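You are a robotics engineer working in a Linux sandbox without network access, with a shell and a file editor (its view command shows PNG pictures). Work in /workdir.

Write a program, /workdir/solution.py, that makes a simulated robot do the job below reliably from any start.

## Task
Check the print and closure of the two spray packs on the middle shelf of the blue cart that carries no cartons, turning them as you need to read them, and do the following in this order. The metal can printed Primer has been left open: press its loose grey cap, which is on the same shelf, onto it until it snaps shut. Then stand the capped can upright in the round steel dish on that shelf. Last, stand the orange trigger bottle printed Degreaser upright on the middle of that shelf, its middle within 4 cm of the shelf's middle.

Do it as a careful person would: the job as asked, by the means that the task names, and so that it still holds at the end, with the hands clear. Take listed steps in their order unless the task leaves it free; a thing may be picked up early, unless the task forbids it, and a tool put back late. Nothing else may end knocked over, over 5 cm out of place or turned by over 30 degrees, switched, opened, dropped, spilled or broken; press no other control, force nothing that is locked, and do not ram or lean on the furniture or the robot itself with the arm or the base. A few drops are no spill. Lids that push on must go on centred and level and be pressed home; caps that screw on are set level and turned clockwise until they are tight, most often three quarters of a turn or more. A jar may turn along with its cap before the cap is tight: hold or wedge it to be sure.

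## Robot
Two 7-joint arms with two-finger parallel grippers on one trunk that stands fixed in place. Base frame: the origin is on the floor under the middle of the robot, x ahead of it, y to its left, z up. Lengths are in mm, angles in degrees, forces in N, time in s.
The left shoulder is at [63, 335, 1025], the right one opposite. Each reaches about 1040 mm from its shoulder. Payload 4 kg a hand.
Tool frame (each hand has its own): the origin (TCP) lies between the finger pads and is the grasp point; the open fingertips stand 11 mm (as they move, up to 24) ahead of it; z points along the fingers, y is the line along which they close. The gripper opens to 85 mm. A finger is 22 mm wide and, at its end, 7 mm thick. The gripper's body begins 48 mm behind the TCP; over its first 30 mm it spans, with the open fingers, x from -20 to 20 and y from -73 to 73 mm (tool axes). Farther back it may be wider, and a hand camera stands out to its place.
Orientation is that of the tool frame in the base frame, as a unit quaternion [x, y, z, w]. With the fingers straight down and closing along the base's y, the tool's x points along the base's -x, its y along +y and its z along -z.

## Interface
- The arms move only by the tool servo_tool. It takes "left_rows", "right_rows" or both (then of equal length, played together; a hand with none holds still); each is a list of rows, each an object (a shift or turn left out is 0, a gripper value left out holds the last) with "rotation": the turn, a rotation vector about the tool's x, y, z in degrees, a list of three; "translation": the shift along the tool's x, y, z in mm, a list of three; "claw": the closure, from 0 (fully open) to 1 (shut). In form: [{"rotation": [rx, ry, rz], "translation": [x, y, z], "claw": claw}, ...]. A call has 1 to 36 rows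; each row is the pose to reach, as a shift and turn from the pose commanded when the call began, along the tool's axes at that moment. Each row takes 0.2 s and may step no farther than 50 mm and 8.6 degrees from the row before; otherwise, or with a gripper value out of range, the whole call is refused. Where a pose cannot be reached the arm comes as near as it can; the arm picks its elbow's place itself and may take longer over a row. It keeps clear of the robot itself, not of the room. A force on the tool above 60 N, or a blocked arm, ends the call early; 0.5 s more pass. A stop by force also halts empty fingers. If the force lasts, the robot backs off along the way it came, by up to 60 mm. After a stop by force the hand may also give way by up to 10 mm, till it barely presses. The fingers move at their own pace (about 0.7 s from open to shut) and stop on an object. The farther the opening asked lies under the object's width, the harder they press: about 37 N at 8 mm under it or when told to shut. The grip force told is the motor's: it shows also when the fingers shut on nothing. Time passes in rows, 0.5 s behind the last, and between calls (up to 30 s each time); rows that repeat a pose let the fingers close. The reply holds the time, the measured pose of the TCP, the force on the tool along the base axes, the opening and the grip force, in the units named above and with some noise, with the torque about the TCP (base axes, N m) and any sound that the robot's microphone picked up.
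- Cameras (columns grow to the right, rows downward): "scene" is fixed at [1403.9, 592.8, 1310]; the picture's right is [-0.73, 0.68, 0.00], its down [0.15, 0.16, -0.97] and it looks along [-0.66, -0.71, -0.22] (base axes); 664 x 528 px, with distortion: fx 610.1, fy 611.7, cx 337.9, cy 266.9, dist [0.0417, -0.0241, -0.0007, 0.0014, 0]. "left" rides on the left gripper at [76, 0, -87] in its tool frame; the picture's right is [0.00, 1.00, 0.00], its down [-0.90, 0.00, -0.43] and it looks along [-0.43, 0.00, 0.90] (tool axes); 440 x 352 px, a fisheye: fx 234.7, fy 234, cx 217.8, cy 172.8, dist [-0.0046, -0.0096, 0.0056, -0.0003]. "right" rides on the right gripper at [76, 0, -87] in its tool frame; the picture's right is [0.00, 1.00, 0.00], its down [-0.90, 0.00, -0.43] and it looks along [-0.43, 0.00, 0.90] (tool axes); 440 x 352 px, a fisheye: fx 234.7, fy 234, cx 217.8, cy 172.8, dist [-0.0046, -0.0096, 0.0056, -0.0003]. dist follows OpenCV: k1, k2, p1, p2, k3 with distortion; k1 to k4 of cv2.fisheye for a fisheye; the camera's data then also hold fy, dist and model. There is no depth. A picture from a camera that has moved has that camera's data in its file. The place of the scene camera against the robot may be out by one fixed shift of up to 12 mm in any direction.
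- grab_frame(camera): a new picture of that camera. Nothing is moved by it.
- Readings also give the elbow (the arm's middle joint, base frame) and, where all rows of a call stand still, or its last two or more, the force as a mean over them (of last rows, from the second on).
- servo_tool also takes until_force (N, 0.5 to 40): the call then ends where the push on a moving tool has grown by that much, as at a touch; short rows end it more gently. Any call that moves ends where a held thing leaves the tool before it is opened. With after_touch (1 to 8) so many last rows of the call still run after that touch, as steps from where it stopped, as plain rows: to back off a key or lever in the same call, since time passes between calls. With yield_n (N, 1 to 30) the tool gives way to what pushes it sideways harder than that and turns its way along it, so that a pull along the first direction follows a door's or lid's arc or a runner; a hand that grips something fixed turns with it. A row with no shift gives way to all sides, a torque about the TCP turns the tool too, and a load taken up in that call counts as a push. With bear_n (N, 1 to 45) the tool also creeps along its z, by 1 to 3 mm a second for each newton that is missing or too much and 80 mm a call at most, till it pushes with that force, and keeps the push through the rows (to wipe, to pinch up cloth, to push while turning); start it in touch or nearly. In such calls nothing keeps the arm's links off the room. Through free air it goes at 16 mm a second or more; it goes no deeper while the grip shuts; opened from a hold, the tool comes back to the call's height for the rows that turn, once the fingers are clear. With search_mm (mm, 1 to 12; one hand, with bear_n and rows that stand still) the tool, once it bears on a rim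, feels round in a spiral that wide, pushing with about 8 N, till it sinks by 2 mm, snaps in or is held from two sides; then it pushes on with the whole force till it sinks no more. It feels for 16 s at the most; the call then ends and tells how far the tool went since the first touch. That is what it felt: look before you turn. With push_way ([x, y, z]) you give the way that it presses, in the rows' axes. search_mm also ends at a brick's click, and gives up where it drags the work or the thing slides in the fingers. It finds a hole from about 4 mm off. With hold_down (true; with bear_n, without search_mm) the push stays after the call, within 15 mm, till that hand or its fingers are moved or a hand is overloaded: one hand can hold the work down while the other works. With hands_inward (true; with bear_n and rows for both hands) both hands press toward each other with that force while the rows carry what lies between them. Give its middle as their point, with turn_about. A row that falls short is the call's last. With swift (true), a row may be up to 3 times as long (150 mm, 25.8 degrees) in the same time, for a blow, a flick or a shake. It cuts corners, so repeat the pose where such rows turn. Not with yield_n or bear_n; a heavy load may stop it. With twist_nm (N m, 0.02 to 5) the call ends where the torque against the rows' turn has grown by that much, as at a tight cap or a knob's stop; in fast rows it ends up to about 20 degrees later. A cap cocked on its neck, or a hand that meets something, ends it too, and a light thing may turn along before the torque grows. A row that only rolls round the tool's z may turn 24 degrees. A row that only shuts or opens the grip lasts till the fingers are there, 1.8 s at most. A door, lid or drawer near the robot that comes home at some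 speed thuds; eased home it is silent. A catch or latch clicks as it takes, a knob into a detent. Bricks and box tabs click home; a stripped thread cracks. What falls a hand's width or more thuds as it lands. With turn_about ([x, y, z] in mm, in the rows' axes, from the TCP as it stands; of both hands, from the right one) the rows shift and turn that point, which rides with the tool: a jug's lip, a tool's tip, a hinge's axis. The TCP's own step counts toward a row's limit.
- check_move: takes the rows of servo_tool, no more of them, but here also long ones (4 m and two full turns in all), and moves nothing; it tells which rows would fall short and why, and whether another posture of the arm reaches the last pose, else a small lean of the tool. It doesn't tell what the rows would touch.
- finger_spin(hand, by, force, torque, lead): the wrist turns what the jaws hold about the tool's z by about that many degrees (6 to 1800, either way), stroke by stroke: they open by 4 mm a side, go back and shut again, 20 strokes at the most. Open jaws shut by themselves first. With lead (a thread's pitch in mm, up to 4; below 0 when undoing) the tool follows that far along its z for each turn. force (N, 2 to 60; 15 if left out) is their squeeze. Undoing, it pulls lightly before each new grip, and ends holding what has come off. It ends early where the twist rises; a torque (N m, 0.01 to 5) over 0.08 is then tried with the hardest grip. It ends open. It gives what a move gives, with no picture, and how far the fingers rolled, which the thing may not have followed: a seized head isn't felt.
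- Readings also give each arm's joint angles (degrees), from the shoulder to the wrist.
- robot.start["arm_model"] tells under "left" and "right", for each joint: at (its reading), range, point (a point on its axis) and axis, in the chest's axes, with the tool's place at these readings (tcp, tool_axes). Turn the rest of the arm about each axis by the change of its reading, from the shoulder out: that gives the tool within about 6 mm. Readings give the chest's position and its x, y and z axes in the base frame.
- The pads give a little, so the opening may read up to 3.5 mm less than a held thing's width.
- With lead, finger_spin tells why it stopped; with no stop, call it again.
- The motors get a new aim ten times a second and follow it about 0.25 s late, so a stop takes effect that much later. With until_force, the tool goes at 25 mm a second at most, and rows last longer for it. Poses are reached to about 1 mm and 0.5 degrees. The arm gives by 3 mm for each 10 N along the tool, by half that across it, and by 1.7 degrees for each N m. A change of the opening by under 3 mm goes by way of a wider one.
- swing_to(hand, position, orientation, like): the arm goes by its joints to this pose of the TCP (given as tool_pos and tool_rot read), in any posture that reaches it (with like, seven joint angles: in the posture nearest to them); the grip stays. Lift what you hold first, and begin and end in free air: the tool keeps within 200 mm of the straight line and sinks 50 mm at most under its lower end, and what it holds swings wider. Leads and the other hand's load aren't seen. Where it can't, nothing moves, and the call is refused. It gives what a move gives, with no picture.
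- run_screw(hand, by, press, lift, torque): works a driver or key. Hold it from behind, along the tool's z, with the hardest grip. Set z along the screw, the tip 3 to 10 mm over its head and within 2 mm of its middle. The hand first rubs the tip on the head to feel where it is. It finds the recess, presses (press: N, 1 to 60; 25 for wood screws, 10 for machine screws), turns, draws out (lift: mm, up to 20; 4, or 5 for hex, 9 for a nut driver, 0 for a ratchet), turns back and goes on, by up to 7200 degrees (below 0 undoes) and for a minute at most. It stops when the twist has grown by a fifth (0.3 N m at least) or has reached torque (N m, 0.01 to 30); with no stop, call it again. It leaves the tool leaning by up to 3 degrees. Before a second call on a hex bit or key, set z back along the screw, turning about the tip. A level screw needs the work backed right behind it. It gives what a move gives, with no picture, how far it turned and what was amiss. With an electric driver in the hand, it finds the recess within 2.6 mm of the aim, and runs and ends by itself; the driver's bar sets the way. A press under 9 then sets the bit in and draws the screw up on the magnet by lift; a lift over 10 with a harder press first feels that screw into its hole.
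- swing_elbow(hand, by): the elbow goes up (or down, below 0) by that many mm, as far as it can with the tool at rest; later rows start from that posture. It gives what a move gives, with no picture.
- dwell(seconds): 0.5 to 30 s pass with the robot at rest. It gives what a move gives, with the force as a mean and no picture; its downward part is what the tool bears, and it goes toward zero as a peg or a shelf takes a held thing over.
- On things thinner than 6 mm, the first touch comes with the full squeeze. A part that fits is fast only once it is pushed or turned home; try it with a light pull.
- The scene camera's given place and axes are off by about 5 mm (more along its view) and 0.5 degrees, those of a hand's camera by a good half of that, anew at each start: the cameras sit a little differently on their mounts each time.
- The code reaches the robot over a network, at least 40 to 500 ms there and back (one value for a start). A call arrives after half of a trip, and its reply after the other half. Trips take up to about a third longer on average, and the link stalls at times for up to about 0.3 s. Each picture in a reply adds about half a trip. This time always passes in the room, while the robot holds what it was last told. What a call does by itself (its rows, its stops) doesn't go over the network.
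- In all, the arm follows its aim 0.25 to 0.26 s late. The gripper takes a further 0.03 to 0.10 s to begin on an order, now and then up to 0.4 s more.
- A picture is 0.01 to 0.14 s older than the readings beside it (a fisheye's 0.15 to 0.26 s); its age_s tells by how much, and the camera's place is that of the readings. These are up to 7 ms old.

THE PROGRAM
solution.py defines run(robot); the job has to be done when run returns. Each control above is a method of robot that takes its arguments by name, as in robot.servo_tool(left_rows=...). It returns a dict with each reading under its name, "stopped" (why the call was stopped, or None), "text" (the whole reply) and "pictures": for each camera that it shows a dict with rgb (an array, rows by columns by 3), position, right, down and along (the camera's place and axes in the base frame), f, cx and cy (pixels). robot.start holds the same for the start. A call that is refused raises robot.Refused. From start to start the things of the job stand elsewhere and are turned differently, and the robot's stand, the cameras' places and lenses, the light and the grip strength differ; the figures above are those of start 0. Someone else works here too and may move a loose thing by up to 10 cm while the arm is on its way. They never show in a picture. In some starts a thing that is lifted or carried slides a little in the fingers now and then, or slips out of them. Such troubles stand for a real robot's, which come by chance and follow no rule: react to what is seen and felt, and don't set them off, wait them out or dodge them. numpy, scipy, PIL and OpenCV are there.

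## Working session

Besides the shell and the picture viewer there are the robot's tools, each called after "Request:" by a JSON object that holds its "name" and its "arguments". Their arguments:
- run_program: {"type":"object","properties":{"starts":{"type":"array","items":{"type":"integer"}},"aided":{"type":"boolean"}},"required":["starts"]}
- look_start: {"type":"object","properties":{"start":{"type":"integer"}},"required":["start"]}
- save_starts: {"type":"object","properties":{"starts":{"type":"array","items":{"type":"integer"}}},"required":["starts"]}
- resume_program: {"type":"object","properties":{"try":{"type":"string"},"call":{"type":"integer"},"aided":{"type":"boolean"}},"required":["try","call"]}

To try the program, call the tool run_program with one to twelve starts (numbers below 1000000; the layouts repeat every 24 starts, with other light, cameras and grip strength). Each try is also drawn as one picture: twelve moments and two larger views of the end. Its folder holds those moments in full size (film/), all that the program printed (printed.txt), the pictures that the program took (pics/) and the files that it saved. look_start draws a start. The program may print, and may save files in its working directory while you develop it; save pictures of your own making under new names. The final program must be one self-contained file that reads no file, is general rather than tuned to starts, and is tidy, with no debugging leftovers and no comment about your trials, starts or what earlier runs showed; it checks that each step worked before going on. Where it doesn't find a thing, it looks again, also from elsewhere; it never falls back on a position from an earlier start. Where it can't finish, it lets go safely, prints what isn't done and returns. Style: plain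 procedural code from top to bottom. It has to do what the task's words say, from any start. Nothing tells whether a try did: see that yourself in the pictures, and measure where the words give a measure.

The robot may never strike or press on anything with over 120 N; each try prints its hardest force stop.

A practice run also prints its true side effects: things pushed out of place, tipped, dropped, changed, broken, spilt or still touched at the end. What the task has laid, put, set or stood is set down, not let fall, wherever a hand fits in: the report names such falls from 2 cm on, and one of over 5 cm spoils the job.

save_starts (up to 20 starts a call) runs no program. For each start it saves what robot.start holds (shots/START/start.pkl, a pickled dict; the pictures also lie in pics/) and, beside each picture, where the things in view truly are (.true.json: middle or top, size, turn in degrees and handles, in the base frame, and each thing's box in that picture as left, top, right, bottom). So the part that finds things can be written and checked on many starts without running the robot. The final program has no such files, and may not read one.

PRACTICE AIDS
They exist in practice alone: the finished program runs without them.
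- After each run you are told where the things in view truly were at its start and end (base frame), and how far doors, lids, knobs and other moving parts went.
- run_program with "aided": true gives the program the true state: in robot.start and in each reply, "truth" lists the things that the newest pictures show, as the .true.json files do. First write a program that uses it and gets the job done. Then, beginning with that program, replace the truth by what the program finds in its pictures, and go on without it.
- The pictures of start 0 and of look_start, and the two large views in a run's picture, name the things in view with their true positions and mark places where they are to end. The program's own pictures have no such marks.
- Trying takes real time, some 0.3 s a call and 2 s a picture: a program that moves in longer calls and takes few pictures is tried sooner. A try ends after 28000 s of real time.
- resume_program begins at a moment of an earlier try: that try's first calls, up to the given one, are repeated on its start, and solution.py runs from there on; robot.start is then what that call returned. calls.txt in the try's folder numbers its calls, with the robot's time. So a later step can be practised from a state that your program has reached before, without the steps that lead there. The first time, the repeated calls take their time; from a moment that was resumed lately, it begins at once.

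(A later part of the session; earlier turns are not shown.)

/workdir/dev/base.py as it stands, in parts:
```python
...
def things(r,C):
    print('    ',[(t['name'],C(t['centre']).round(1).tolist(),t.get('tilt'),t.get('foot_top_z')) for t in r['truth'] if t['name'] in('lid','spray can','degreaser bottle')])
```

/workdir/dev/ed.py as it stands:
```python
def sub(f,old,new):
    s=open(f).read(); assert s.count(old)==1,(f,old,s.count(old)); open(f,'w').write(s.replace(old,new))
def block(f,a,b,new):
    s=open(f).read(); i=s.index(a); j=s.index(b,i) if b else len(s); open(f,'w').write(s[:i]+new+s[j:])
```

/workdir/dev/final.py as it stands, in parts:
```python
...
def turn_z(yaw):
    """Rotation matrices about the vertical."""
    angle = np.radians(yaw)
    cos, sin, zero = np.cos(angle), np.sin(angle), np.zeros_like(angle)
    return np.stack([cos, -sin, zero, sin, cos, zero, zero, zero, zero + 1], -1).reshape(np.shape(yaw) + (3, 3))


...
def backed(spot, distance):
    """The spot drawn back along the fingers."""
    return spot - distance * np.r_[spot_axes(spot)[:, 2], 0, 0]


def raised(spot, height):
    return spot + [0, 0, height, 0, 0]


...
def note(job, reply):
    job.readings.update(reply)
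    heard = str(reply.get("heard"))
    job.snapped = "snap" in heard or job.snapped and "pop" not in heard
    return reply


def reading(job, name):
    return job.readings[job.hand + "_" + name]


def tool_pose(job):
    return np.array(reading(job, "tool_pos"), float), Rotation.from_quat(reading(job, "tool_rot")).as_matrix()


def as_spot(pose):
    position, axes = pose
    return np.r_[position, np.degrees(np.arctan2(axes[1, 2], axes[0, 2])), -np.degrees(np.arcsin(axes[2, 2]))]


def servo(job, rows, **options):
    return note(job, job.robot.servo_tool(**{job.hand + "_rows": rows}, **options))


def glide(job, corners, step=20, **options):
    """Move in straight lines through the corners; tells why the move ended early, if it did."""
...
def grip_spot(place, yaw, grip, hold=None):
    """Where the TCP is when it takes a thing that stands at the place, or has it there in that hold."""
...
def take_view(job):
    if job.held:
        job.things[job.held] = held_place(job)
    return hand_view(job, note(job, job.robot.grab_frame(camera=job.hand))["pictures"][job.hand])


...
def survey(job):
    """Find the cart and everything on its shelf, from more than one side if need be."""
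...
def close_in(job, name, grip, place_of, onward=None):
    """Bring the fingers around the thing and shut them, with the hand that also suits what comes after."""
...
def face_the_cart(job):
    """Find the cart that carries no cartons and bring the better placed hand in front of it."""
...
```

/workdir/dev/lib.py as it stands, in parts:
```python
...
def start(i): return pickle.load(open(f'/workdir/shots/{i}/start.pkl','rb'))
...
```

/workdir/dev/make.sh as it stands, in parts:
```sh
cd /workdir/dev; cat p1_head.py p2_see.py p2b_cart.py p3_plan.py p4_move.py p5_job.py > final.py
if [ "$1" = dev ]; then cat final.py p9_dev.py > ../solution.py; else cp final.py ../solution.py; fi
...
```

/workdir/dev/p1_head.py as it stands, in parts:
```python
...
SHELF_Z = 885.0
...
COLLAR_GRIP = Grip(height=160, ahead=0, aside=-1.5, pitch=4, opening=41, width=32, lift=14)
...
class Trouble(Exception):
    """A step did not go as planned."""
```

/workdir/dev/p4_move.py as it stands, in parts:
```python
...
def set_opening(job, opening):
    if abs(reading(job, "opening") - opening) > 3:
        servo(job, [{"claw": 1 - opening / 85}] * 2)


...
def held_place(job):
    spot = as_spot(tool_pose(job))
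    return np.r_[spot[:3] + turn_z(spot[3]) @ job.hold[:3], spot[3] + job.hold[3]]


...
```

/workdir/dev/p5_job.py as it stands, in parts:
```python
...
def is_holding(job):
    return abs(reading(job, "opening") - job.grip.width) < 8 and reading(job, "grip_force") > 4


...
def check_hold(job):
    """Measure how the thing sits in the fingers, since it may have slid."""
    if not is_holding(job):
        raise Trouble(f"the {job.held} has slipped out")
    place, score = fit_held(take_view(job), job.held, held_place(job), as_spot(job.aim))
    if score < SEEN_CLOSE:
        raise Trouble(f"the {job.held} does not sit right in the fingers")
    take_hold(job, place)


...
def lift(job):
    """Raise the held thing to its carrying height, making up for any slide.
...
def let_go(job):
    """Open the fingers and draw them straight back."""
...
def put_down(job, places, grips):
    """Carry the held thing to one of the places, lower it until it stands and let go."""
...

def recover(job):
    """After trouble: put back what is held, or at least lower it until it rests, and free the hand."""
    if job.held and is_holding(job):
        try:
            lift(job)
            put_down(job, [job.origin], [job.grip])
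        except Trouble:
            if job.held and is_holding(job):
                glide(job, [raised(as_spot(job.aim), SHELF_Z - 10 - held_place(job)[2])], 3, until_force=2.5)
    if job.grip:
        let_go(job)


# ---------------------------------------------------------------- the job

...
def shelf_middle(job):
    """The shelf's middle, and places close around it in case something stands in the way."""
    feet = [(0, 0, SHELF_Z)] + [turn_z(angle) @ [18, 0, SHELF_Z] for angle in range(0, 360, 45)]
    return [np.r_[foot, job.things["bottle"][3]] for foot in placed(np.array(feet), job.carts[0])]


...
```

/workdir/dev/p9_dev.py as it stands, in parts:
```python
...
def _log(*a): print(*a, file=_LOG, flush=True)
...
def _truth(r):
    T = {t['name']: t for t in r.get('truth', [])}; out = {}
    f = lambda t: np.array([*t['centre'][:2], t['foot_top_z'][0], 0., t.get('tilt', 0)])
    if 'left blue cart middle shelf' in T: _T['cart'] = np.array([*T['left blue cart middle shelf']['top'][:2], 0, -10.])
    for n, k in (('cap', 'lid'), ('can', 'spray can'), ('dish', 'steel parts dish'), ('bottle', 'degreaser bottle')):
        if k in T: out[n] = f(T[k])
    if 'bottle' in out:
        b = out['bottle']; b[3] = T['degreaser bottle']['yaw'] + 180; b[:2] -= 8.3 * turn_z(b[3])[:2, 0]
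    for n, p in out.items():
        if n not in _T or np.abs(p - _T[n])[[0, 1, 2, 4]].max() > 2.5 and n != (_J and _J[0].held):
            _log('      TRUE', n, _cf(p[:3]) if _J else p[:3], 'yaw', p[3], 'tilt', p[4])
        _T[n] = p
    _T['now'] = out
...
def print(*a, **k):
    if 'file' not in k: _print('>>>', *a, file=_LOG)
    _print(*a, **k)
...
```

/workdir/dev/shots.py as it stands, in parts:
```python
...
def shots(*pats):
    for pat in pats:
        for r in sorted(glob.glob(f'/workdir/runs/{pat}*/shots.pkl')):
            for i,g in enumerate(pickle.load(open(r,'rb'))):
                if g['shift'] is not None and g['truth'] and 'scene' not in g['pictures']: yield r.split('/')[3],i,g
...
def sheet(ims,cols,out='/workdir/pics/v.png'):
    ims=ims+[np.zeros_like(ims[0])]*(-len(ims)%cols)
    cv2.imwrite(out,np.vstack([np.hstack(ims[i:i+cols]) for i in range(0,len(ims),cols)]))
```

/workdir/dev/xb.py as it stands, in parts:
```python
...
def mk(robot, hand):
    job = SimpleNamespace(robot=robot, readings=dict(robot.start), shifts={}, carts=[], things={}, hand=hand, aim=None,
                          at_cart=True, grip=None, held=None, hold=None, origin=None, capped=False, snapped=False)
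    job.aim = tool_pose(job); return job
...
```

View /workdir/pics/v.png

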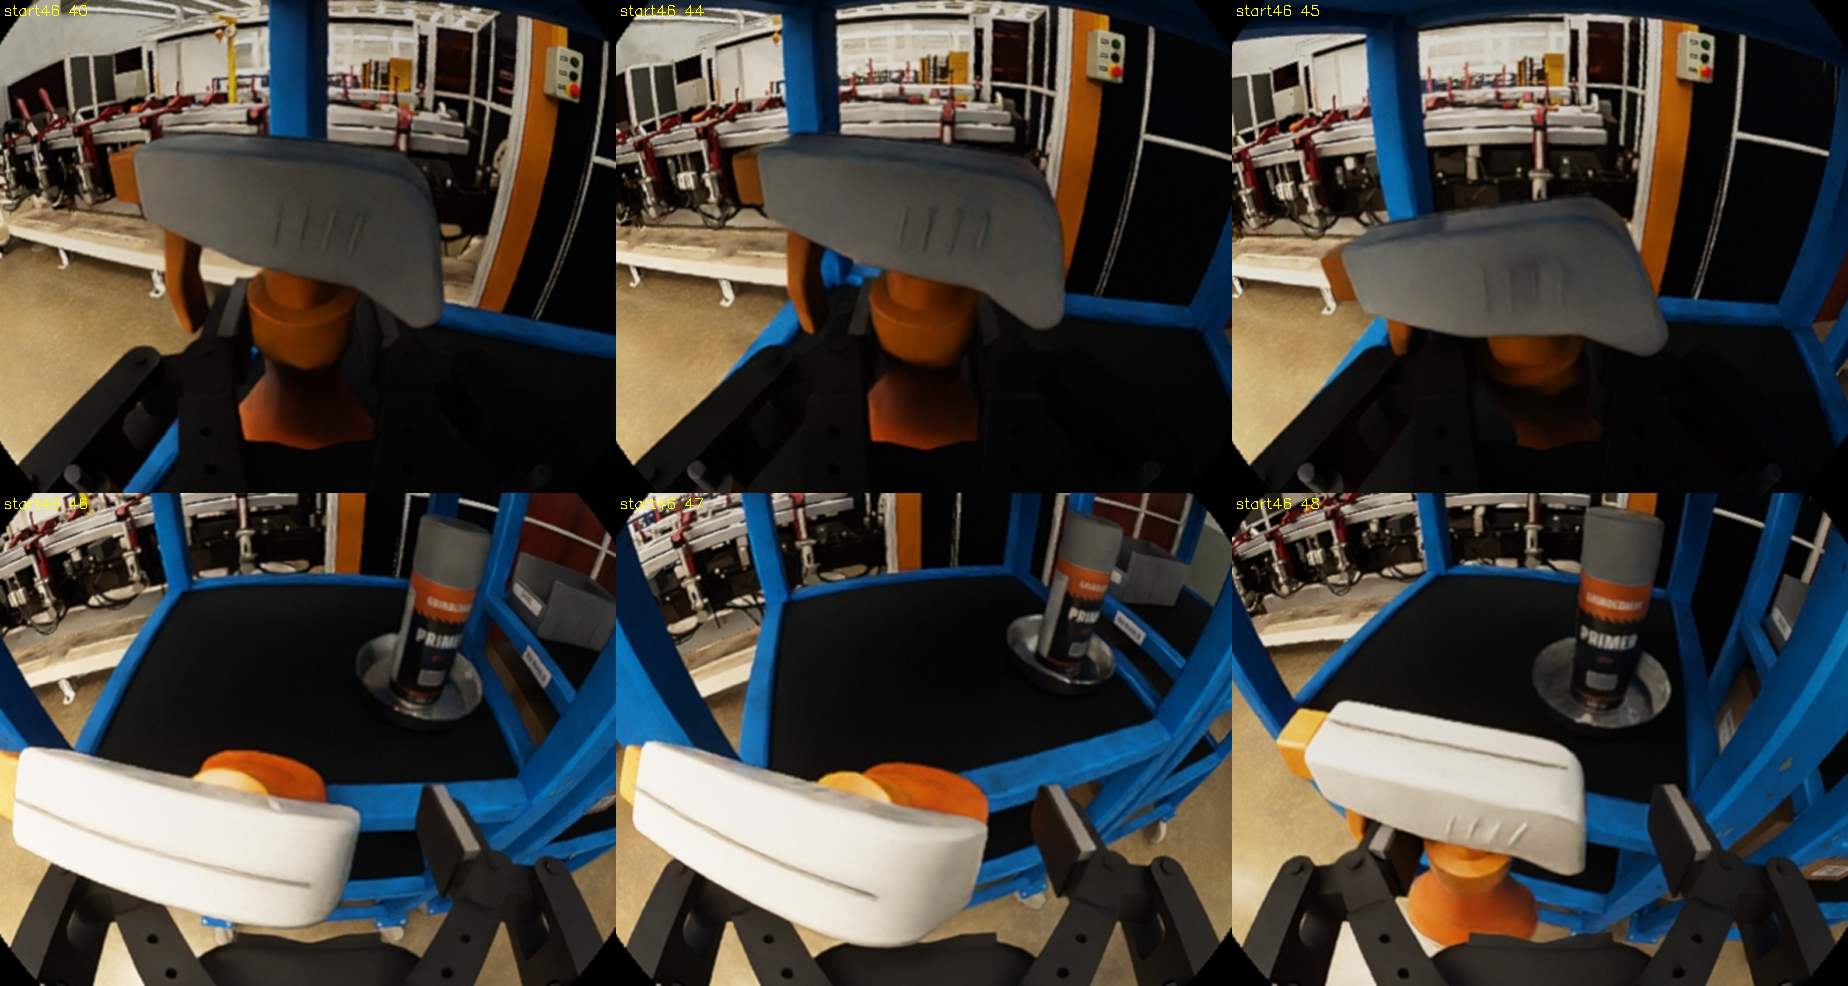

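```bash
cd /workdir/dev; cat xm.sh; cat xb.py; cat x1.py; sed -n 110,118p ../runs/017_start46/calls.txt | cut -c1-200; grep -n -B3 -A12 "slipped\|too far" ../runs/017_start42/log.txt | cut -c1-230 | head -40
```

```text
cd /workdir/dev; cat p1_head.py p2_see.py p2b_cart.py p3_plan.py p4_move.py xb.py $1 > ../solution.py

# ---- experiment base
np.set_printoptions(suppress=True, linewidth=250, precision=1)
def mk(robot, hand):
    job = SimpleNamespace(robot=robot, readings=dict(robot.start), shifts={}, carts=[], things={}, hand=hand, aim=None,
                          at_cart=True, grip=None, held=None, hold=None, origin=None, capped=False, snapped=False)
    job.aim = tool_pose(job); return job
def show(job, tag, key='degreaser bottle'):
    r = job.readings; T = {t['name']: t for t in r.get('truth', [])}; t = T.get(key)
    print(tag, 't%.1f' % r['clock'], as_spot(tool_pose(job)), 'F', np.array(reading(job, 'force')), 'o', reading(job, 'opening'), reading(job, 'grip_force'), 'q', np.array(reading(job, 'joint angles'))[:4],
          t and (t['centre'], t['tilt'], t['yaw']), (r['stopped'] or '')[:60])
def run(robot):
    job = mk(robot, 'right'); show(job, 'start')
    robot.grab_frame(camera='right')
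    set_opening(job, 46)
    s0 = raised(backed(as_spot(job.aim), -3), 11)
    glide(job, [s0], 4); show(job, 'up')
    servo(job, [{"claw": 1 - 22 / 85}] * 2); show(job, 'grip')
    robot.grab_frame(camera='right')
    glide(job, [raised(s0, 22)], 5); show(job, 'lift')
    goal = np.array([816, -42, s0[2] + 22, -10, 4.])
    for s in np.linspace(raised(s0, 22), goal, 7)[1:]:
        st = glide(job, [s], 8); show(job, 'carry')
        if st: break
    else:
        for k in range(5):
            st = glide(job, [raised(as_spot(job.aim), -4)]); show(job, 'down')
    note(job, robot.dwell(seconds=1.5)); show(job, 'dwell')
    robot.grab_frame(camera='right')
110 177.3 s servo_tool
111 177.4 s grab_frame
112 180.5 s servo_tool
113 180.5 s grab_frame
114 183.3 s servo_tool
115 185.3 s servo_tool
116 185.4 s grab_frame
117 187.2 s servo_tool
118 189.5 s servo_tool
146-      inhand 0.21
147-      inhand 0.48
148-      hold [   6.3    0.  -138.3    9.3] err [0.6 0.2 0.9 0. ]
149:>>> Trouble: the can has slid too far through the fingers
150-70 t157 r <module>/recover [-145.2    2.5 1024.2    0.7    5.3] F [-0.4  0.  -2.7] o 65.8 25.7 q [ 55  52  -7  86 -74 -76  42] stopped in row 7 (right hand): the force on the tool changed by as much as was asked; the commanded
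151-      TRUE cap [-139.6    2.8 1032. ] yaw 0.0 tilt 0.0
152-71 t159 r let_go/set_opening [-145.4    2.6 1024.2    0.7    5.3] F [-0.2 -0.1  0. ] o 85.3 0.0 q [ 55  52  -7  86 -74 -76  42]  
153-72 t161 r recover/let_go [-202.1    1.4 1030.1    0.8    5. ] F [ 0.4 -0.3 -1.5] o 85.3 0.0 q [ 60  50  -8  90 -78 -81  40]  
154-73 t163 r recover/let_go [-231.6   -0.6 1031.1    0.8    5. ] F [-1.   0.  -0.1] o 85.3 0.0 q [ 63  49  -9  92 -79 -84  40]  
155-74 t165 r survey/travel [-332.5   -6.2 1045.3    0.4   24.8] F [-0.2 -0.4  0.2] o 85.3 0.0 q [  64   38  -20   90 -100  -82   54]  
156-   pic 23 call 75
157-      cart [783.2  56.9   0.   -9.2] 0.59
158-      fit can [-146.3    3.2  950.8    0.1] 0.32 err [-6.7  0.4 65.8  0. ]
159-      fit can [-139.2    4.   885.     0. ] 0.54 err [0.4 1.2 0.  0. ]
160-      ^search 0.4s
161-      fit bottle [ 10.7 146.9 885.   86.4] 0.54 err [ 1.1  0.3  0.  -3.6]
```

```bash
cd /workdir/dev; cat >> xb.py <<'E'
def btruth(job, tag):
    r = job.readings; t = {t['name']: t for t in r.get('truth', [])}; b = t.get('degreaser bottle'); s = as_spot(tool_pose(job))
    tr = t.get('degreaser bottle trigger')
    print(tag, 't%.1f' % r['clock'], s, 'F', np.array(reading(job, 'force')), 'T', np.array(reading(job, 'wrist_torque')) * 100, 'o', reading(job, 'opening'), reading(job, 'grip_force'),
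          b and ('inhand', (np.array(b['centre']) - s[:3]) @ turn_z(s[3]), 'tilt', b['tilt'], 'yaw', b['yaw']), (r['stopped'] or '')[:30])
def snap(job, tag):
    note(job, job.robot.grab_frame(camera=job.hand)); btruth(job, tag)
E
cat > x1.py <<'E'
def run(robot):
    job = mk(robot, 'right'); btruth(job, 'start')
    print([t for t in robot.start['truth'] if 'degr' in t['name']])
    snap(job, 'pic')
    robot.grab_frame(camera='scene')
    servo(job, [{"claw": 1 - 21 / 85}] * 2); snap(job, 'grip')
    robot.grab_frame(camera='scene')
    s0 = as_spot(job.aim)
    glide(job, [raised(s0, 12)], 4); snap(job, 'lift')
    note(job, robot.dwell(seconds=1.5)); btruth(job, 'dwell')
E
sh xm.sh x1.py
```

```text
(no output)
```

Request:
{"name": "resume_program", "arguments": {"try": "017_start46", "call": 114, "aided": true}}

```text
start 46: the program ran to its end; ended at 189 s after 8 calls; force stops 0; side effects: spray is still touched; spray trigger is still touched; picture: runs/018_start46/film.png
truly, at the start (base frame, mm): spray can middle [787.0, -96.0, 974.0], turned -90.0 degrees; dish top [815.0, -233.0, 899.0], turned -90.0 degrees; degreaser bottle middle [970.0, 29.0, 997.0], turned -90.0 degrees; left blue cart middle shelf top [935.0, -121.0, 885.0], turned -100.0 degrees
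truly, at the end (base frame, mm): spray can middle [814.0, -231.0, 988.0], turned -97.0 degrees; dish top [815.0, -233.0, 899.0], turned -90.0 degrees; degreaser bottle middle [925.0, -69.0, 1017.0], turned -106.0 degrees; left blue cart middle shelf top [935.0, -121.0, 885.0], turned -100.0 degrees; degreaser bottle trigger middle [943.0, -40.0, 1083.0], turned to -0.0 degrees (shut 0.0, open 20.0); lid middle [814.0, -231.0, 1072.0], turned -95.0 degrees; steel parts dish middle [815.0, -233.0, 906.0], turned -90.0 degrees; left blue cart middle [935.0, -121.0, 702.0], turned -100.0 degrees
truly, parts that move: degreaser bottle trigger turns from 0 (shut) to 20 (open) degrees: -0 at the start, -0 to -0 on the way, -0 at the end
start t183.3 [ 950.6  -76.8 1060.7    2.     3.8] F [ 0.4  0.4 -0.8] T [ 1. -1. -1.] o 35.0 0.5 ('inhand', array([-22.7,  -3.4, -60.7]), 'tilt', 15, 'yaw', -93.0) stopped in row 5 (right hand):
[{'name': 'degreaser bottle', 'centre': [928.0, -81.0, 1000.0], 'size': [99.0, 52.0, 225.0], 'yaw': -93.0, 'tilt': 15, 'foot_top_z': [877.0, 1123.0]}, {'name': 'degreaser bottle trigger', 'centre': [940.0, -37.0, 1059.0], 'handles': [[940.0, -32.0, 1052.0]], 'moves': 'turns', 'axis': [-0.99, 0.08, 0.15], 'pivot': [944.0, -37.0, 1082.0], 'now': -0.0, 'shut_open': [0.0, 20.0]}]
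pic t183.3 [ 950.6  -76.8 1060.7    2.     3.8] F [ 0.4  0.4 -0.8] T [ 1. -1. -1.] o 35.0 0.5 ('inhand', array([-22.7,  -3.4, -60.7]), 'tilt', 15, 'yaw', -93.0) 
grip t184.5 [ 951.1  -76.3 1057.6    1.7    3.6] F [ 0.2 -0.1 -4.6] T [ -3. -16.   0.] o 32.8 28.7 ('inhand', array([-25.8,   9.1, -52.6]), 'tilt', 8, 'yaw', -106.0) 
lift t186.4 [ 951.1  -76.8 1069.2    1.7    3.9] F [ 0.1 -0.2 -5.3] T [ -2. -17.  -2.] o 32.8 28.5 ('inhand', array([-25.9,   8.6, -53.2]), 'tilt', 9, 'yaw', -106.0) 
dwell t188.6 [ 951.2  -76.7 1069.3    1.7    3.9] F [ 1.   0.1 -5.1] T [ -1. -16.  -1.] o 32.8 28.4 ('inhand', array([-26. ,   8.5, -52.3]), 'tilt', 9, 'yaw', -106.0)
```

```bash
cd /workdir; ls runs/018_start46/pics; cd dev; cat mont.py | head -30; python3 - <<'E'
import cv2,glob,numpy as np
fs=sorted(glob.glob('/workdir/runs/018_start46/pics/*.png')); ims=[]
for f in fs:
    im=cv2.imread(f)
    if 'scene' in f: im=cv2.resize(im[150:414,230:560],(616,493),interpolation=cv2.INTER_CUBIC)
    else: im=cv2.resize(im,(616,493),interpolation=cv2.INTER_CUBIC)
    cv2.putText(im,f.split('/')[-1],(3,15),0,.5,(0,255,255)); ims.append(im)
ims=ims[-6:]; ims+= [np.zeros_like(ims[0])]*(-len(ims)%3)
cv2.imwrite('/workdir/pics/v.png',np.vstack([np.hstack(ims[i:i+3]) for i in range(0,len(ims),3)]))
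E
```

```text
140_right.json
140_right.png
141_scene.json
141_scene.png
143_right.json
143_right.png
144_scene.json
144_scene.png
146_right.json
146_right.png
import sys,glob
from PIL import Image, ImageDraw
def mont(files,out,cols=3,scale=1.0,crop=None):
    ims=[Image.open(f).convert('RGB') for f in files]
    if crop: ims=[i.crop(crop) for i in ims]
    w,h=int(ims[0].width*scale),int(ims[0].height*scale)
    M=Image.new('RGB',(w*cols,h*((len(ims)+cols-1)//cols)))
    for j,(im,f) in enumerate(zip(ims,files)):
        im=im.resize((w,h),Image.BICUBIC); ImageDraw.Draw(im).text((3,3),'/'.join(f.split('/')[-3:]).replace('pics/',''),fill=(255,255,0))
        M.paste(im,((j%cols)*w,(j//cols)*h))
    M.save(out)
if __name__=='__main__':
    mont(sys.argv[3:],'/workdir/pics/v.png',int(sys.argv[1]),float(sys.argv[2]))
```

View /workdir/pics/v.png

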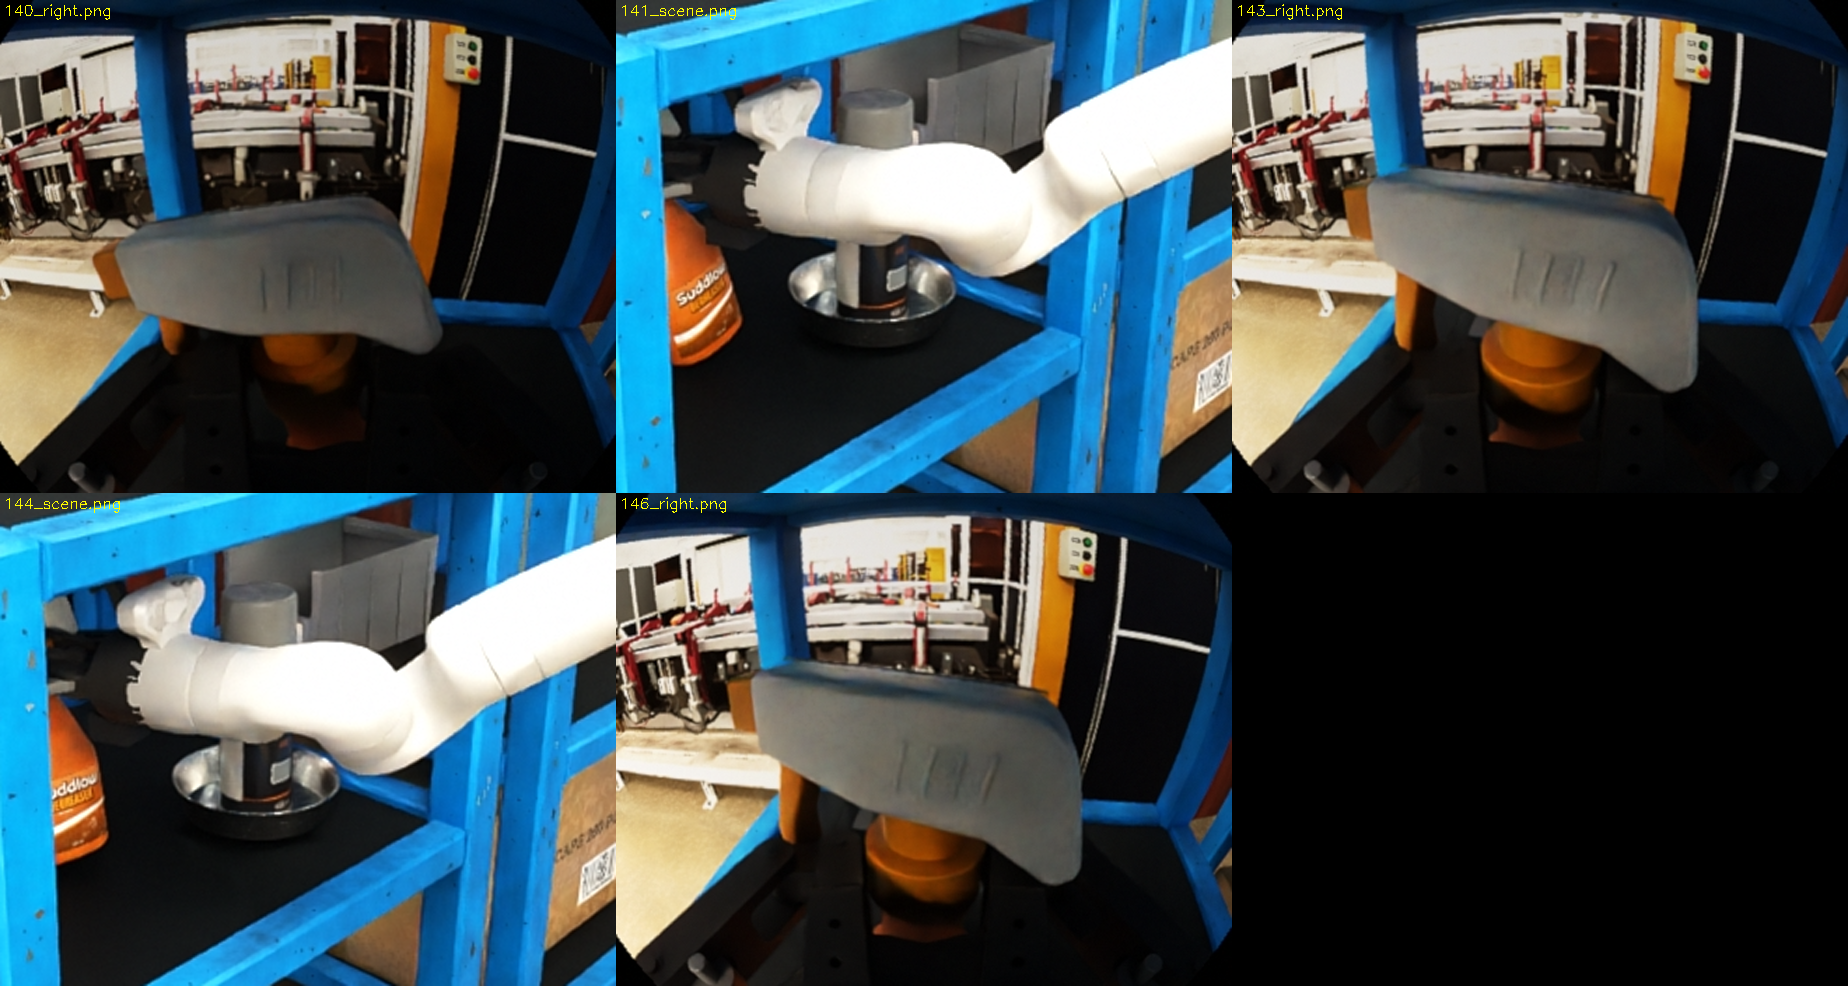

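```bash
cd /workdir/dev; python3 - <<'E'
from ed import *
f='p5_job.py'
block(f,'def recover','# ---------------------------------------------------------------- the job','''def recover(job):
    """After trouble: put back what is held, or at least lower it until it rests, and free the hand."""
    if job.held and is_holding(job):
        try:
            lift(job)
            put_down(job, [job.origin], [job.grip])
        except Trouble:
            if job.held and is_holding(job):
                glide(job, [raised(as_spot(job.aim), SHELF_Z - 10 - held_place(job)[2])], 3, until_force=2.5)
    if job.grip:
        let_go(job)


''')
sub(f,'''    if not is_holding(job):
        raise Trouble(f"the {job.held} has slipped out")
''','''    if not is_holding(job):
        set_opening(job, job.grip.width - 11)
    if not is_holding(job):
        raise Trouble(f"the {job.held} has slipped out")
''')
E
python3 - <<'E'
import pickle,numpy as np
g=pickle.load(open('/workdir/runs/017_start46/shots.pkl','rb'))[44]
print(repr(g['shift']),repr(g['carts']),g['things'])
open('/workdir/dev/st46.py','w').write(f'''
from numpy import array
def mk46(robot):
    job = mk(robot, 'right'); _J.append(job)
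    job.shifts = {{'right': {g['shift']!r}}}; job.carts = {g['carts']!r}; job.things = {g['things']!r}
    job.grip = COLLAR_GRIP; job.held = 'bottle'; job.hold = np.array([-2, 0, -158, 78.]); job.capped = job.snapped = True
    job.origin = job.things['bottle']
    return job
''')
E
cat > xf.sh <<'E'
# full experiment build: real program + harness + script that defines _run(robot)
cd /workdir/dev; cat p1_head.py p2_see.py p2b_cart.py p3_plan.py p4_move.py p5_job.py xb.py p9_dev.py "$@" > ../solution.py
E
cat > x2.py <<'E'
def _run(robot):
    job = mk46(robot)
    check_hold(job); btruth(job, 'regrip'); print(job.hold)
    lift(job)
    put_down(job, shelf_middle(job), [COLLAR_GRIP])
    snap(job, 'end')
E
sed -i "s/if np.abs(p - _T\[n\])/if np.abs(p - _T[n])/; s/> 2.5 and n != (_J and _J\[0\].held):/> 2.5 and (n != (_J and _J[0].held) or p[4] > 2.5):/" p9_dev.py; grep -n "2.5" p9_dev.py
sh xf.sh st46.py x2.py
```

```text
array([-0.25, -0.75,  3.  ]) [array([ 933.8  , -122.5  ,    0.   ,   -9.625]), array([ 845.  , -800.  ,    0.  ,  -14.75])] {'can': array([ 818.85006666, -234.84768458,  899.        ,   -6.05080645]), 'bottle': array([953.09763356, -52.44572822, 890.9       ,  81.49592894]), 'dish': array([ 816.30787676, -232.60899622,  885.        ,    0.        ])}
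23:        if n not in _T or np.abs(p - _T[n])[[0, 1, 2, 4]].max() > 2.5 and (n != (_J and _J[0].held) or p[4] > 2.5):
```

Request:
{"name": "resume_program", "arguments": {"try": "017_start46", "call": 114, "aided": true}}

```text
start 46: the program ran to its end; ended at 202 s after 13 calls; force stops 0; side effects: spray is still touched; spray trigger is still touched; picture: runs/019_start46/film.png
truly, at the start (base frame, mm): spray can middle [787.0, -96.0, 974.0], turned -90.0 degrees; dish top [815.0, -233.0, 899.0], turned -90.0 degrees; degreaser bottle middle [970.0, 29.0, 997.0], turned -90.0 degrees; left blue cart middle shelf top [935.0, -121.0, 885.0], turned -100.0 degrees
truly, at the end (base frame, mm): spray can middle [814.0, -231.0, 988.0], turned -97.0 degrees; dish top [815.0, -233.0, 899.0], turned -90.0 degrees; degreaser bottle middle [845.0, -97.0, 998.0], turned -108.0 degrees; left blue cart middle shelf top [935.0, -121.0, 885.0], turned -100.0 degrees; degreaser bottle trigger middle [838.0, -53.0, 1058.0], turned to -0.0 degrees (shut 0.0, open 20.0); lid middle [814.0, -231.0, 1072.0], turned -95.0 degrees; steel parts dish middle [815.0, -233.0, 906.0], turned -90.0 degrees; left blue cart middle [935.0, -121.0, 702.0], turned -100.0 degrees
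truly, parts that move: degreaser bottle trigger turns from 0 (shut) to 20 (open) degrees: -0 at the start, -0 to -0 on the way, -0 at the end
regrip t183.6 [ 947.8  -87.9 1058.3    0.9    4.1] F [ 0.5  0.6 -5.5] T [-2. -1. -2.] o 32.6 34.2 ('inhand', array([  0.3,   8.9, -47.3]), 'tilt', 1, 'yaw', -104.0) 
[  -1.7   -0.  -157.7   78.9]
end t201.4 [ 853.2 -117.4 1050.5   -3.6    3.3] F [-0.1  0.2  0.1] T [ 1. -3. -1.] o 84.6 0.2 ('inhand', array([ -9.5,  19.9, -52.5]), 'tilt', 19, 'yaw', -108.0)
```

```bash
cd /workdir; cut -c1-190 runs/019_start46/log.txt
```

```text
      TRUE cap [ 814. -231. 1046.] yaw 0.0 tilt 0.0
      TRUE can [ 814. -231.  899.] yaw 0.0 tilt 0.0
      TRUE dish [ 815. -233.  885.] yaw 0.0 tilt 0.0
      TRUE bottle [946.  -87.1 898. ] yaw 76.0 tilt 1.0
   pic 0 call 1
      inhand 0.32
      inhand 0.32
      hold [  -1.7   -0.  -157.7   78.9] err [ 0.3 -0.8  2.6  3.8]
>>> regrip t183.6 [ 947.8  -87.9 1058.3    0.9    4.1] F [ 0.5  0.6 -5.5] T [-2. -1. -2.] o 32.6 34.2 ('inhand', array([  0.3,   8.9, -47.3]), 'tilt', 1, 'yaw', -104.0) 
>>> [  -1.7   -0.  -157.7   78.9]
      stance right bottle 44 [ -0.9  -1.7 885.   78.9] yaw 6 0.1s
2 t187 r put_down/carry [   1.1   -1.7 1058.3    6.3    3.9] F [ 0.1  0.4 -5.1] o 32.6 33.9 q [ 16  58 -12  67 -41 -43  42]  
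   pic 1 call 3
      inhand 0.37
      inhand 0.37
      hold [  -4.1    0.  -158.3   76.2] err [-1.8 -0.   2.   0.5]
4 t189 r <module>/put_down [   3.8   -1.2 1055.8    6.4    3.8] F [-0.1  1.2 -4.3] o 32.8 0.1 q [ 16  58 -12  67 -41 -43  42] stopped in row 4 (right hand): the force on the tool changed by 
      TRUE bottle [ -6.9  -6.4 882. ] yaw 77.0 tilt 5.0
5 t190 r check_hold/set_opening [   3.9   -1.  1055.4    6.4    3.8] F [ 0.2 -0.5 -5. ] o 32.0 33.7 q [ 16  58 -12  67 -41 -43  42]  
      TRUE bottle [-13.5  -3.5 883. ] yaw 77.0 tilt 8.0
   pic 2 call 6
      inhand 0.30
      inhand 0.30
      hold [  -5.9   -0.  -168.2   83.4] err [11.5  1.8  4.2  2.8]
7 t193 r let_go/set_opening [   4.    -1.3 1056.3    6.3    3.6] F [ 0.  -0.1  0.5] o 41.1 0.1 q [ 16  58 -12  67 -41 -43  42]  
      TRUE bottle [-11.9  -7.4 881. ] yaw 83.0 tilt 8.0
   pic 3 call 8
9 t196 r put_down/let_go [   3.3   -0.4 1046.3    6.4    3.6] F [ 0.3 -0.7  1.1] o 41.1 0.0 q [ 16  59 -12  67 -40 -44  41]  
10 t199 r put_down/let_go [ -50.9   -6.7 1048.7    6.4    3.7] F [ 0.1 -0.5 -0.9] o 41.1 0.1 q [ 17  53 -13  80 -38 -51  36]  
      TRUE bottle [-42.9 -10.8 881. ] yaw 82.0 tilt 10.0
11 t200 r let_go/set_opening [ -51.2   -7.1 1047.6    6.4    3.5] F [-0.1 -0.2  0.4] o 84.6 0.0 q [ 17  54 -13  80 -38 -51  36]  
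      TRUE bottle [-62.8   2.2 877. ] yaw 73.0 tilt 21.0
12 t201 r put_down/let_go [ -81.2  -10.7 1050.5    6.4    3.3] F [-0.1  0.2  0.1] o 84.6 0.2 q [ 18  51 -13  86 -38 -55  33]  
      TRUE bottle [-94.   -0.2 878. ] yaw 72.0 tilt 19.0
   pic 4 call 13
>>> end t201.4 [ 853.2 -117.4 1050.5   -3.6    3.3] F [-0.1  0.2  0.1] T [ 1. -3. -1.] o 84.6 0.2 ('inhand', array([ -9.5,  19.9, -52.5]), 'tilt', 19, 'yaw', -108.0) 
```

```bash
cd /workdir/dev; ls ../runs/019_start46/film; python3 - <<'E'
from shots import *
S=pickle.load(open('/workdir/runs/019_start46/shots.pkl','rb')); ims=[]
for i in (1,2,3,4):
    im=list(S[i]['pictures'].values())[0]['rgb'][...,::-1].astype(float)
    im=(255*(im/255)**0.55).astype(np.uint8)
    ims.append(cv2.resize(im[70:352,20:400],None,fx=2.3,fy=2.3,interpolation=cv2.INTER_CUBIC))
sheet(ims,2)
E
```

```text
00_181s.png
01_181s.png
02_190s.png
03_190s.png
04_190s.png
05_190s.png
06_200s.png
07_200s.png
08_200s.png
09_200s.png
10_202s.png
11_202s.png
```

View /workdir/pics/v.png

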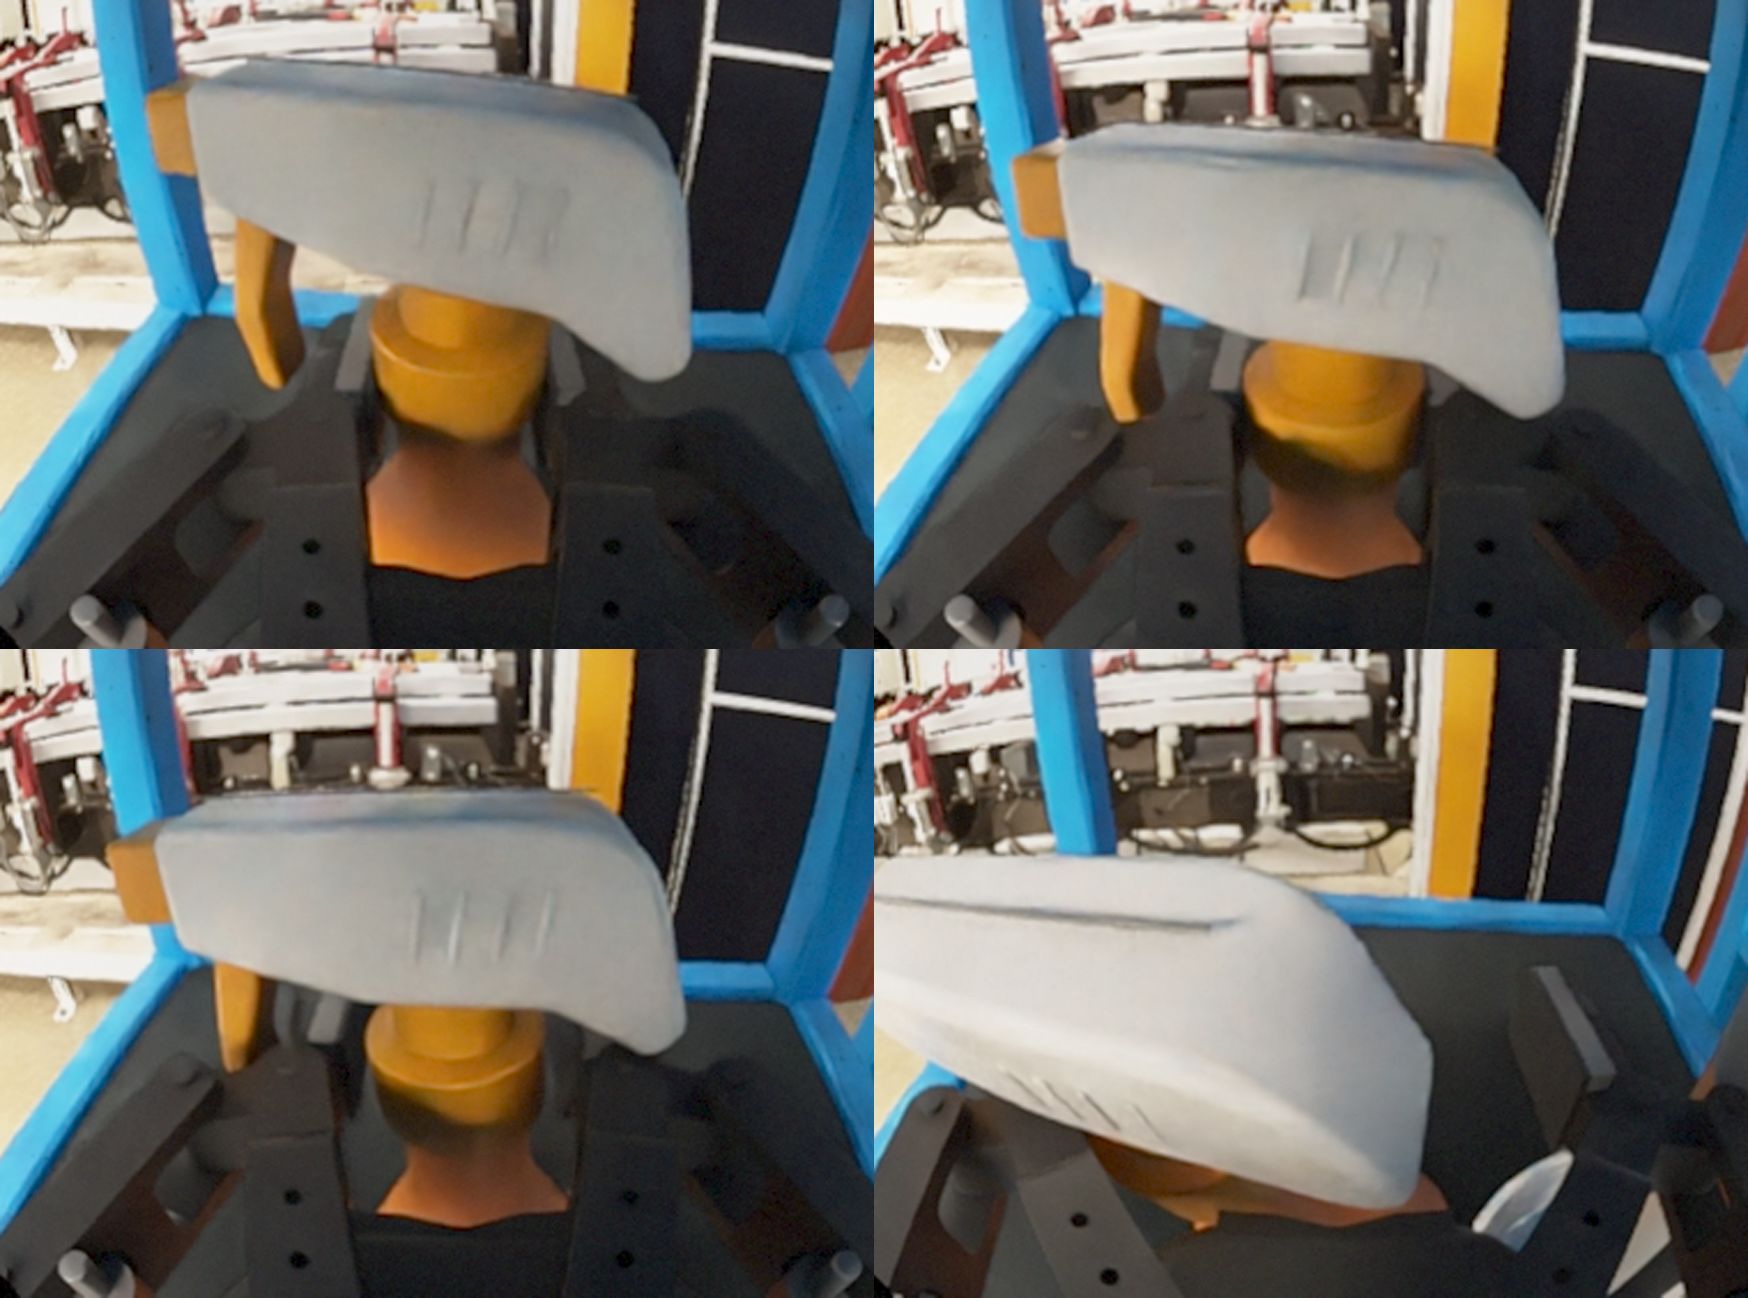

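```bash
cd /workdir/dev; cat > x3.py <<'E'
def tb(job):
    b = {t['name']: t for t in job.readings['truth']}['degreaser bottle']; yaw = b['yaw'] + 180
    return np.r_[np.array(b['centre'][:2]) - 8.3 * turn_z(yaw)[:2, 0], 885, yaw], b['tilt']
def pic(job, tag):
    take_view(job); p, t = tb(job); s = as_spot(tool_pose(job))
    _log('   ==', tag, 'inhand', ((p[:3] - s[:3]) @ turn_z(s[3])), 'relyaw %.0f' % (p[3] - s[3]), 'tilt', t, 'F', np.array(reading(job, 'force')), 'T', 100 * np.array(reading(job, 'wrist_torque')), 'o', reading(job, 'opening'))
    return p, t
def _run(robot):
    job = SimpleNamespace(robot=robot, readings=dict(robot.start), shifts={}, carts=[], things={}, hand=None, aim=None,
                          at_cart=False, grip=None, held=None, hold=None, origin=None, capped=False, snapped=False)
    face_the_cart(job); survey(job)
    close_in(job, 'bottle', COLLAR_GRIP, lambda job: job.things['bottle'])
    yaw = as_spot(job.aim)[3]
    V = [(10, 168, 0, 41, 160), (10, 168, 8, 37, None), (10, 168, 8, 41, None), (10, 168, 8, 41, 160), (18, 170, 8, 37, None), (18, 170, 8, 41, 160)]
    if job.carts[0][1] > 0: V = V[::-1]
    for d, h, th, o, down in V:
        _log('===== variant', d, h, th, o, down)
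        set_opening(job, 38); p, t = pic(job, 'before')
        if t > 3: break
        s = grip_spot(p, yaw, COLLAR_GRIP._replace(ahead=0, aside=-1)); glide(job, [s], 5)
        s = grip_spot(p, yaw, COLLAR_GRIP._replace(ahead=-d, height=h, aside=0, pitch=4 - th))
        set_opening(job, 34); glide(job, [s], 4); set_opening(job, 21); pic(job, 'gripped')
        s = np.r_[raised(s, 10)[:4], 4]
        glide(job, [s], 4); glide(job, [raised(s, -16)], 2.5, until_force=2.5); pic(job, 'touch')
        set_opening(job, o); job.aim = tool_pose(job); s = as_spot(job.aim); pic(job, 'open')
        if down: s[2] = 885 + down; glide(job, [s], 4, until_force=4); pic(job, 'down')
        for back in (15, 30, 45, 60):
            glide(job, [backed(s, back)], 7); p, t = pic(job, 'back %d' % back)
            if back >= 45 and t > 3:
                _log('   HOOKED'); glide(job, [backed(s, 25)], 7); break
        p, t = pic(job, 'after')
        if t <= 3: glide(job, [backed(grip_spot(p, yaw, COLLAR_GRIP), 42)], 7) if back == 60 and t <= 3 else None
        set_opening(job, 41)
E
sh xf.sh x3.py
```

```text
(no output)
```

Request:
{"name": "run_program", "arguments": {"starts": [31,40], "aided": true}}

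```text
start 31: the program ran to its end; ended at 81 s after 62 calls; force stops 0; side effects: spray trigger is still touched; picture: runs/020_start31/film.png
truly, at the start (base frame, mm): spray can middle [666.0, -17.0, 974.0], turned -90.0 degrees; dish top [694.0, -153.0, 899.0], turned -90.0 degrees; degreaser bottle middle [849.0, 109.0, 997.0], turned -90.0 degrees; left blue cart middle shelf top [814.0, -42.0, 885.0], turned -100.0 degrees; lid middle [679.0, 100.0, 911.0], turned -90.0 degrees; steel parts dish middle [694.0, -153.0, 906.0], turned -90.0 degrees
truly, at the end (base frame, mm): spray can middle [666.0, -17.0, 974.0], turned -90.0 degrees; degreaser bottle middle [820.0, 108.0, 999.0], turned -103.0 degrees; degreaser bottle trigger middle [832.0, 144.0, 1063.0], turned to -0.0 degrees (shut 0.0, open 20.0); lid middle [679.0, 100.0, 911.0], turned -90.0 degrees; steel parts dish middle [694.0, -153.0, 906.0], turned -90.0 degrees; left blue cart middle [814.0, -42.0, 702.0], turned -100.0 degrees
truly, parts that move: degreaser bottle trigger turns from 0 (shut) to 20 (open) degrees: -0 at the start, -0 to -0 on the way, -0 at the end

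start 40: the program ran to its end; ended at 86 s after 64 calls; force stops 0; side effects: spray trigger is still touched; picture: runs/020_start40/film.png
truly, at the start (base frame, mm): spray can middle [777.0, 33.0, 974.0], turned -90.0 degrees; dish top [805.0, -104.0, 899.0], turned -90.0 degrees; degreaser bottle middle [960.0, 158.0, 997.0], turned -90.0 degrees; left blue cart middle shelf top [925.0, 8.0, 885.0], turned -100.0 degrees
truly, at the end (base frame, mm): spray can middle [777.0, 33.0, 974.0], turned -90.0 degrees; dish top [805.0, -104.0, 899.0], turned -90.0 degrees; degreaser bottle middle [909.0, 163.0, 1000.0], turned -111.0 degrees; left blue cart middle shelf top [925.0, 8.0, 885.0], turned -100.0 degrees; degreaser bottle trigger middle [929.0, 198.0, 1062.0], turned to -0.0 degrees (shut 0.0, open 20.0); lid middle [790.0, 150.0, 911.0], turned -90.0 degrees; steel parts dish middle [805.0, -104.0, 906.0], turned -90.0 degrees; left blue cart middle [925.0, 8.0, 702.0], turned -100.0 degrees
truly, parts that move: degreaser bottle trigger turns from 0 (shut) to 20 (open) degrees: -0 at the start, -0 to -0 on the way, -0 at the end
```

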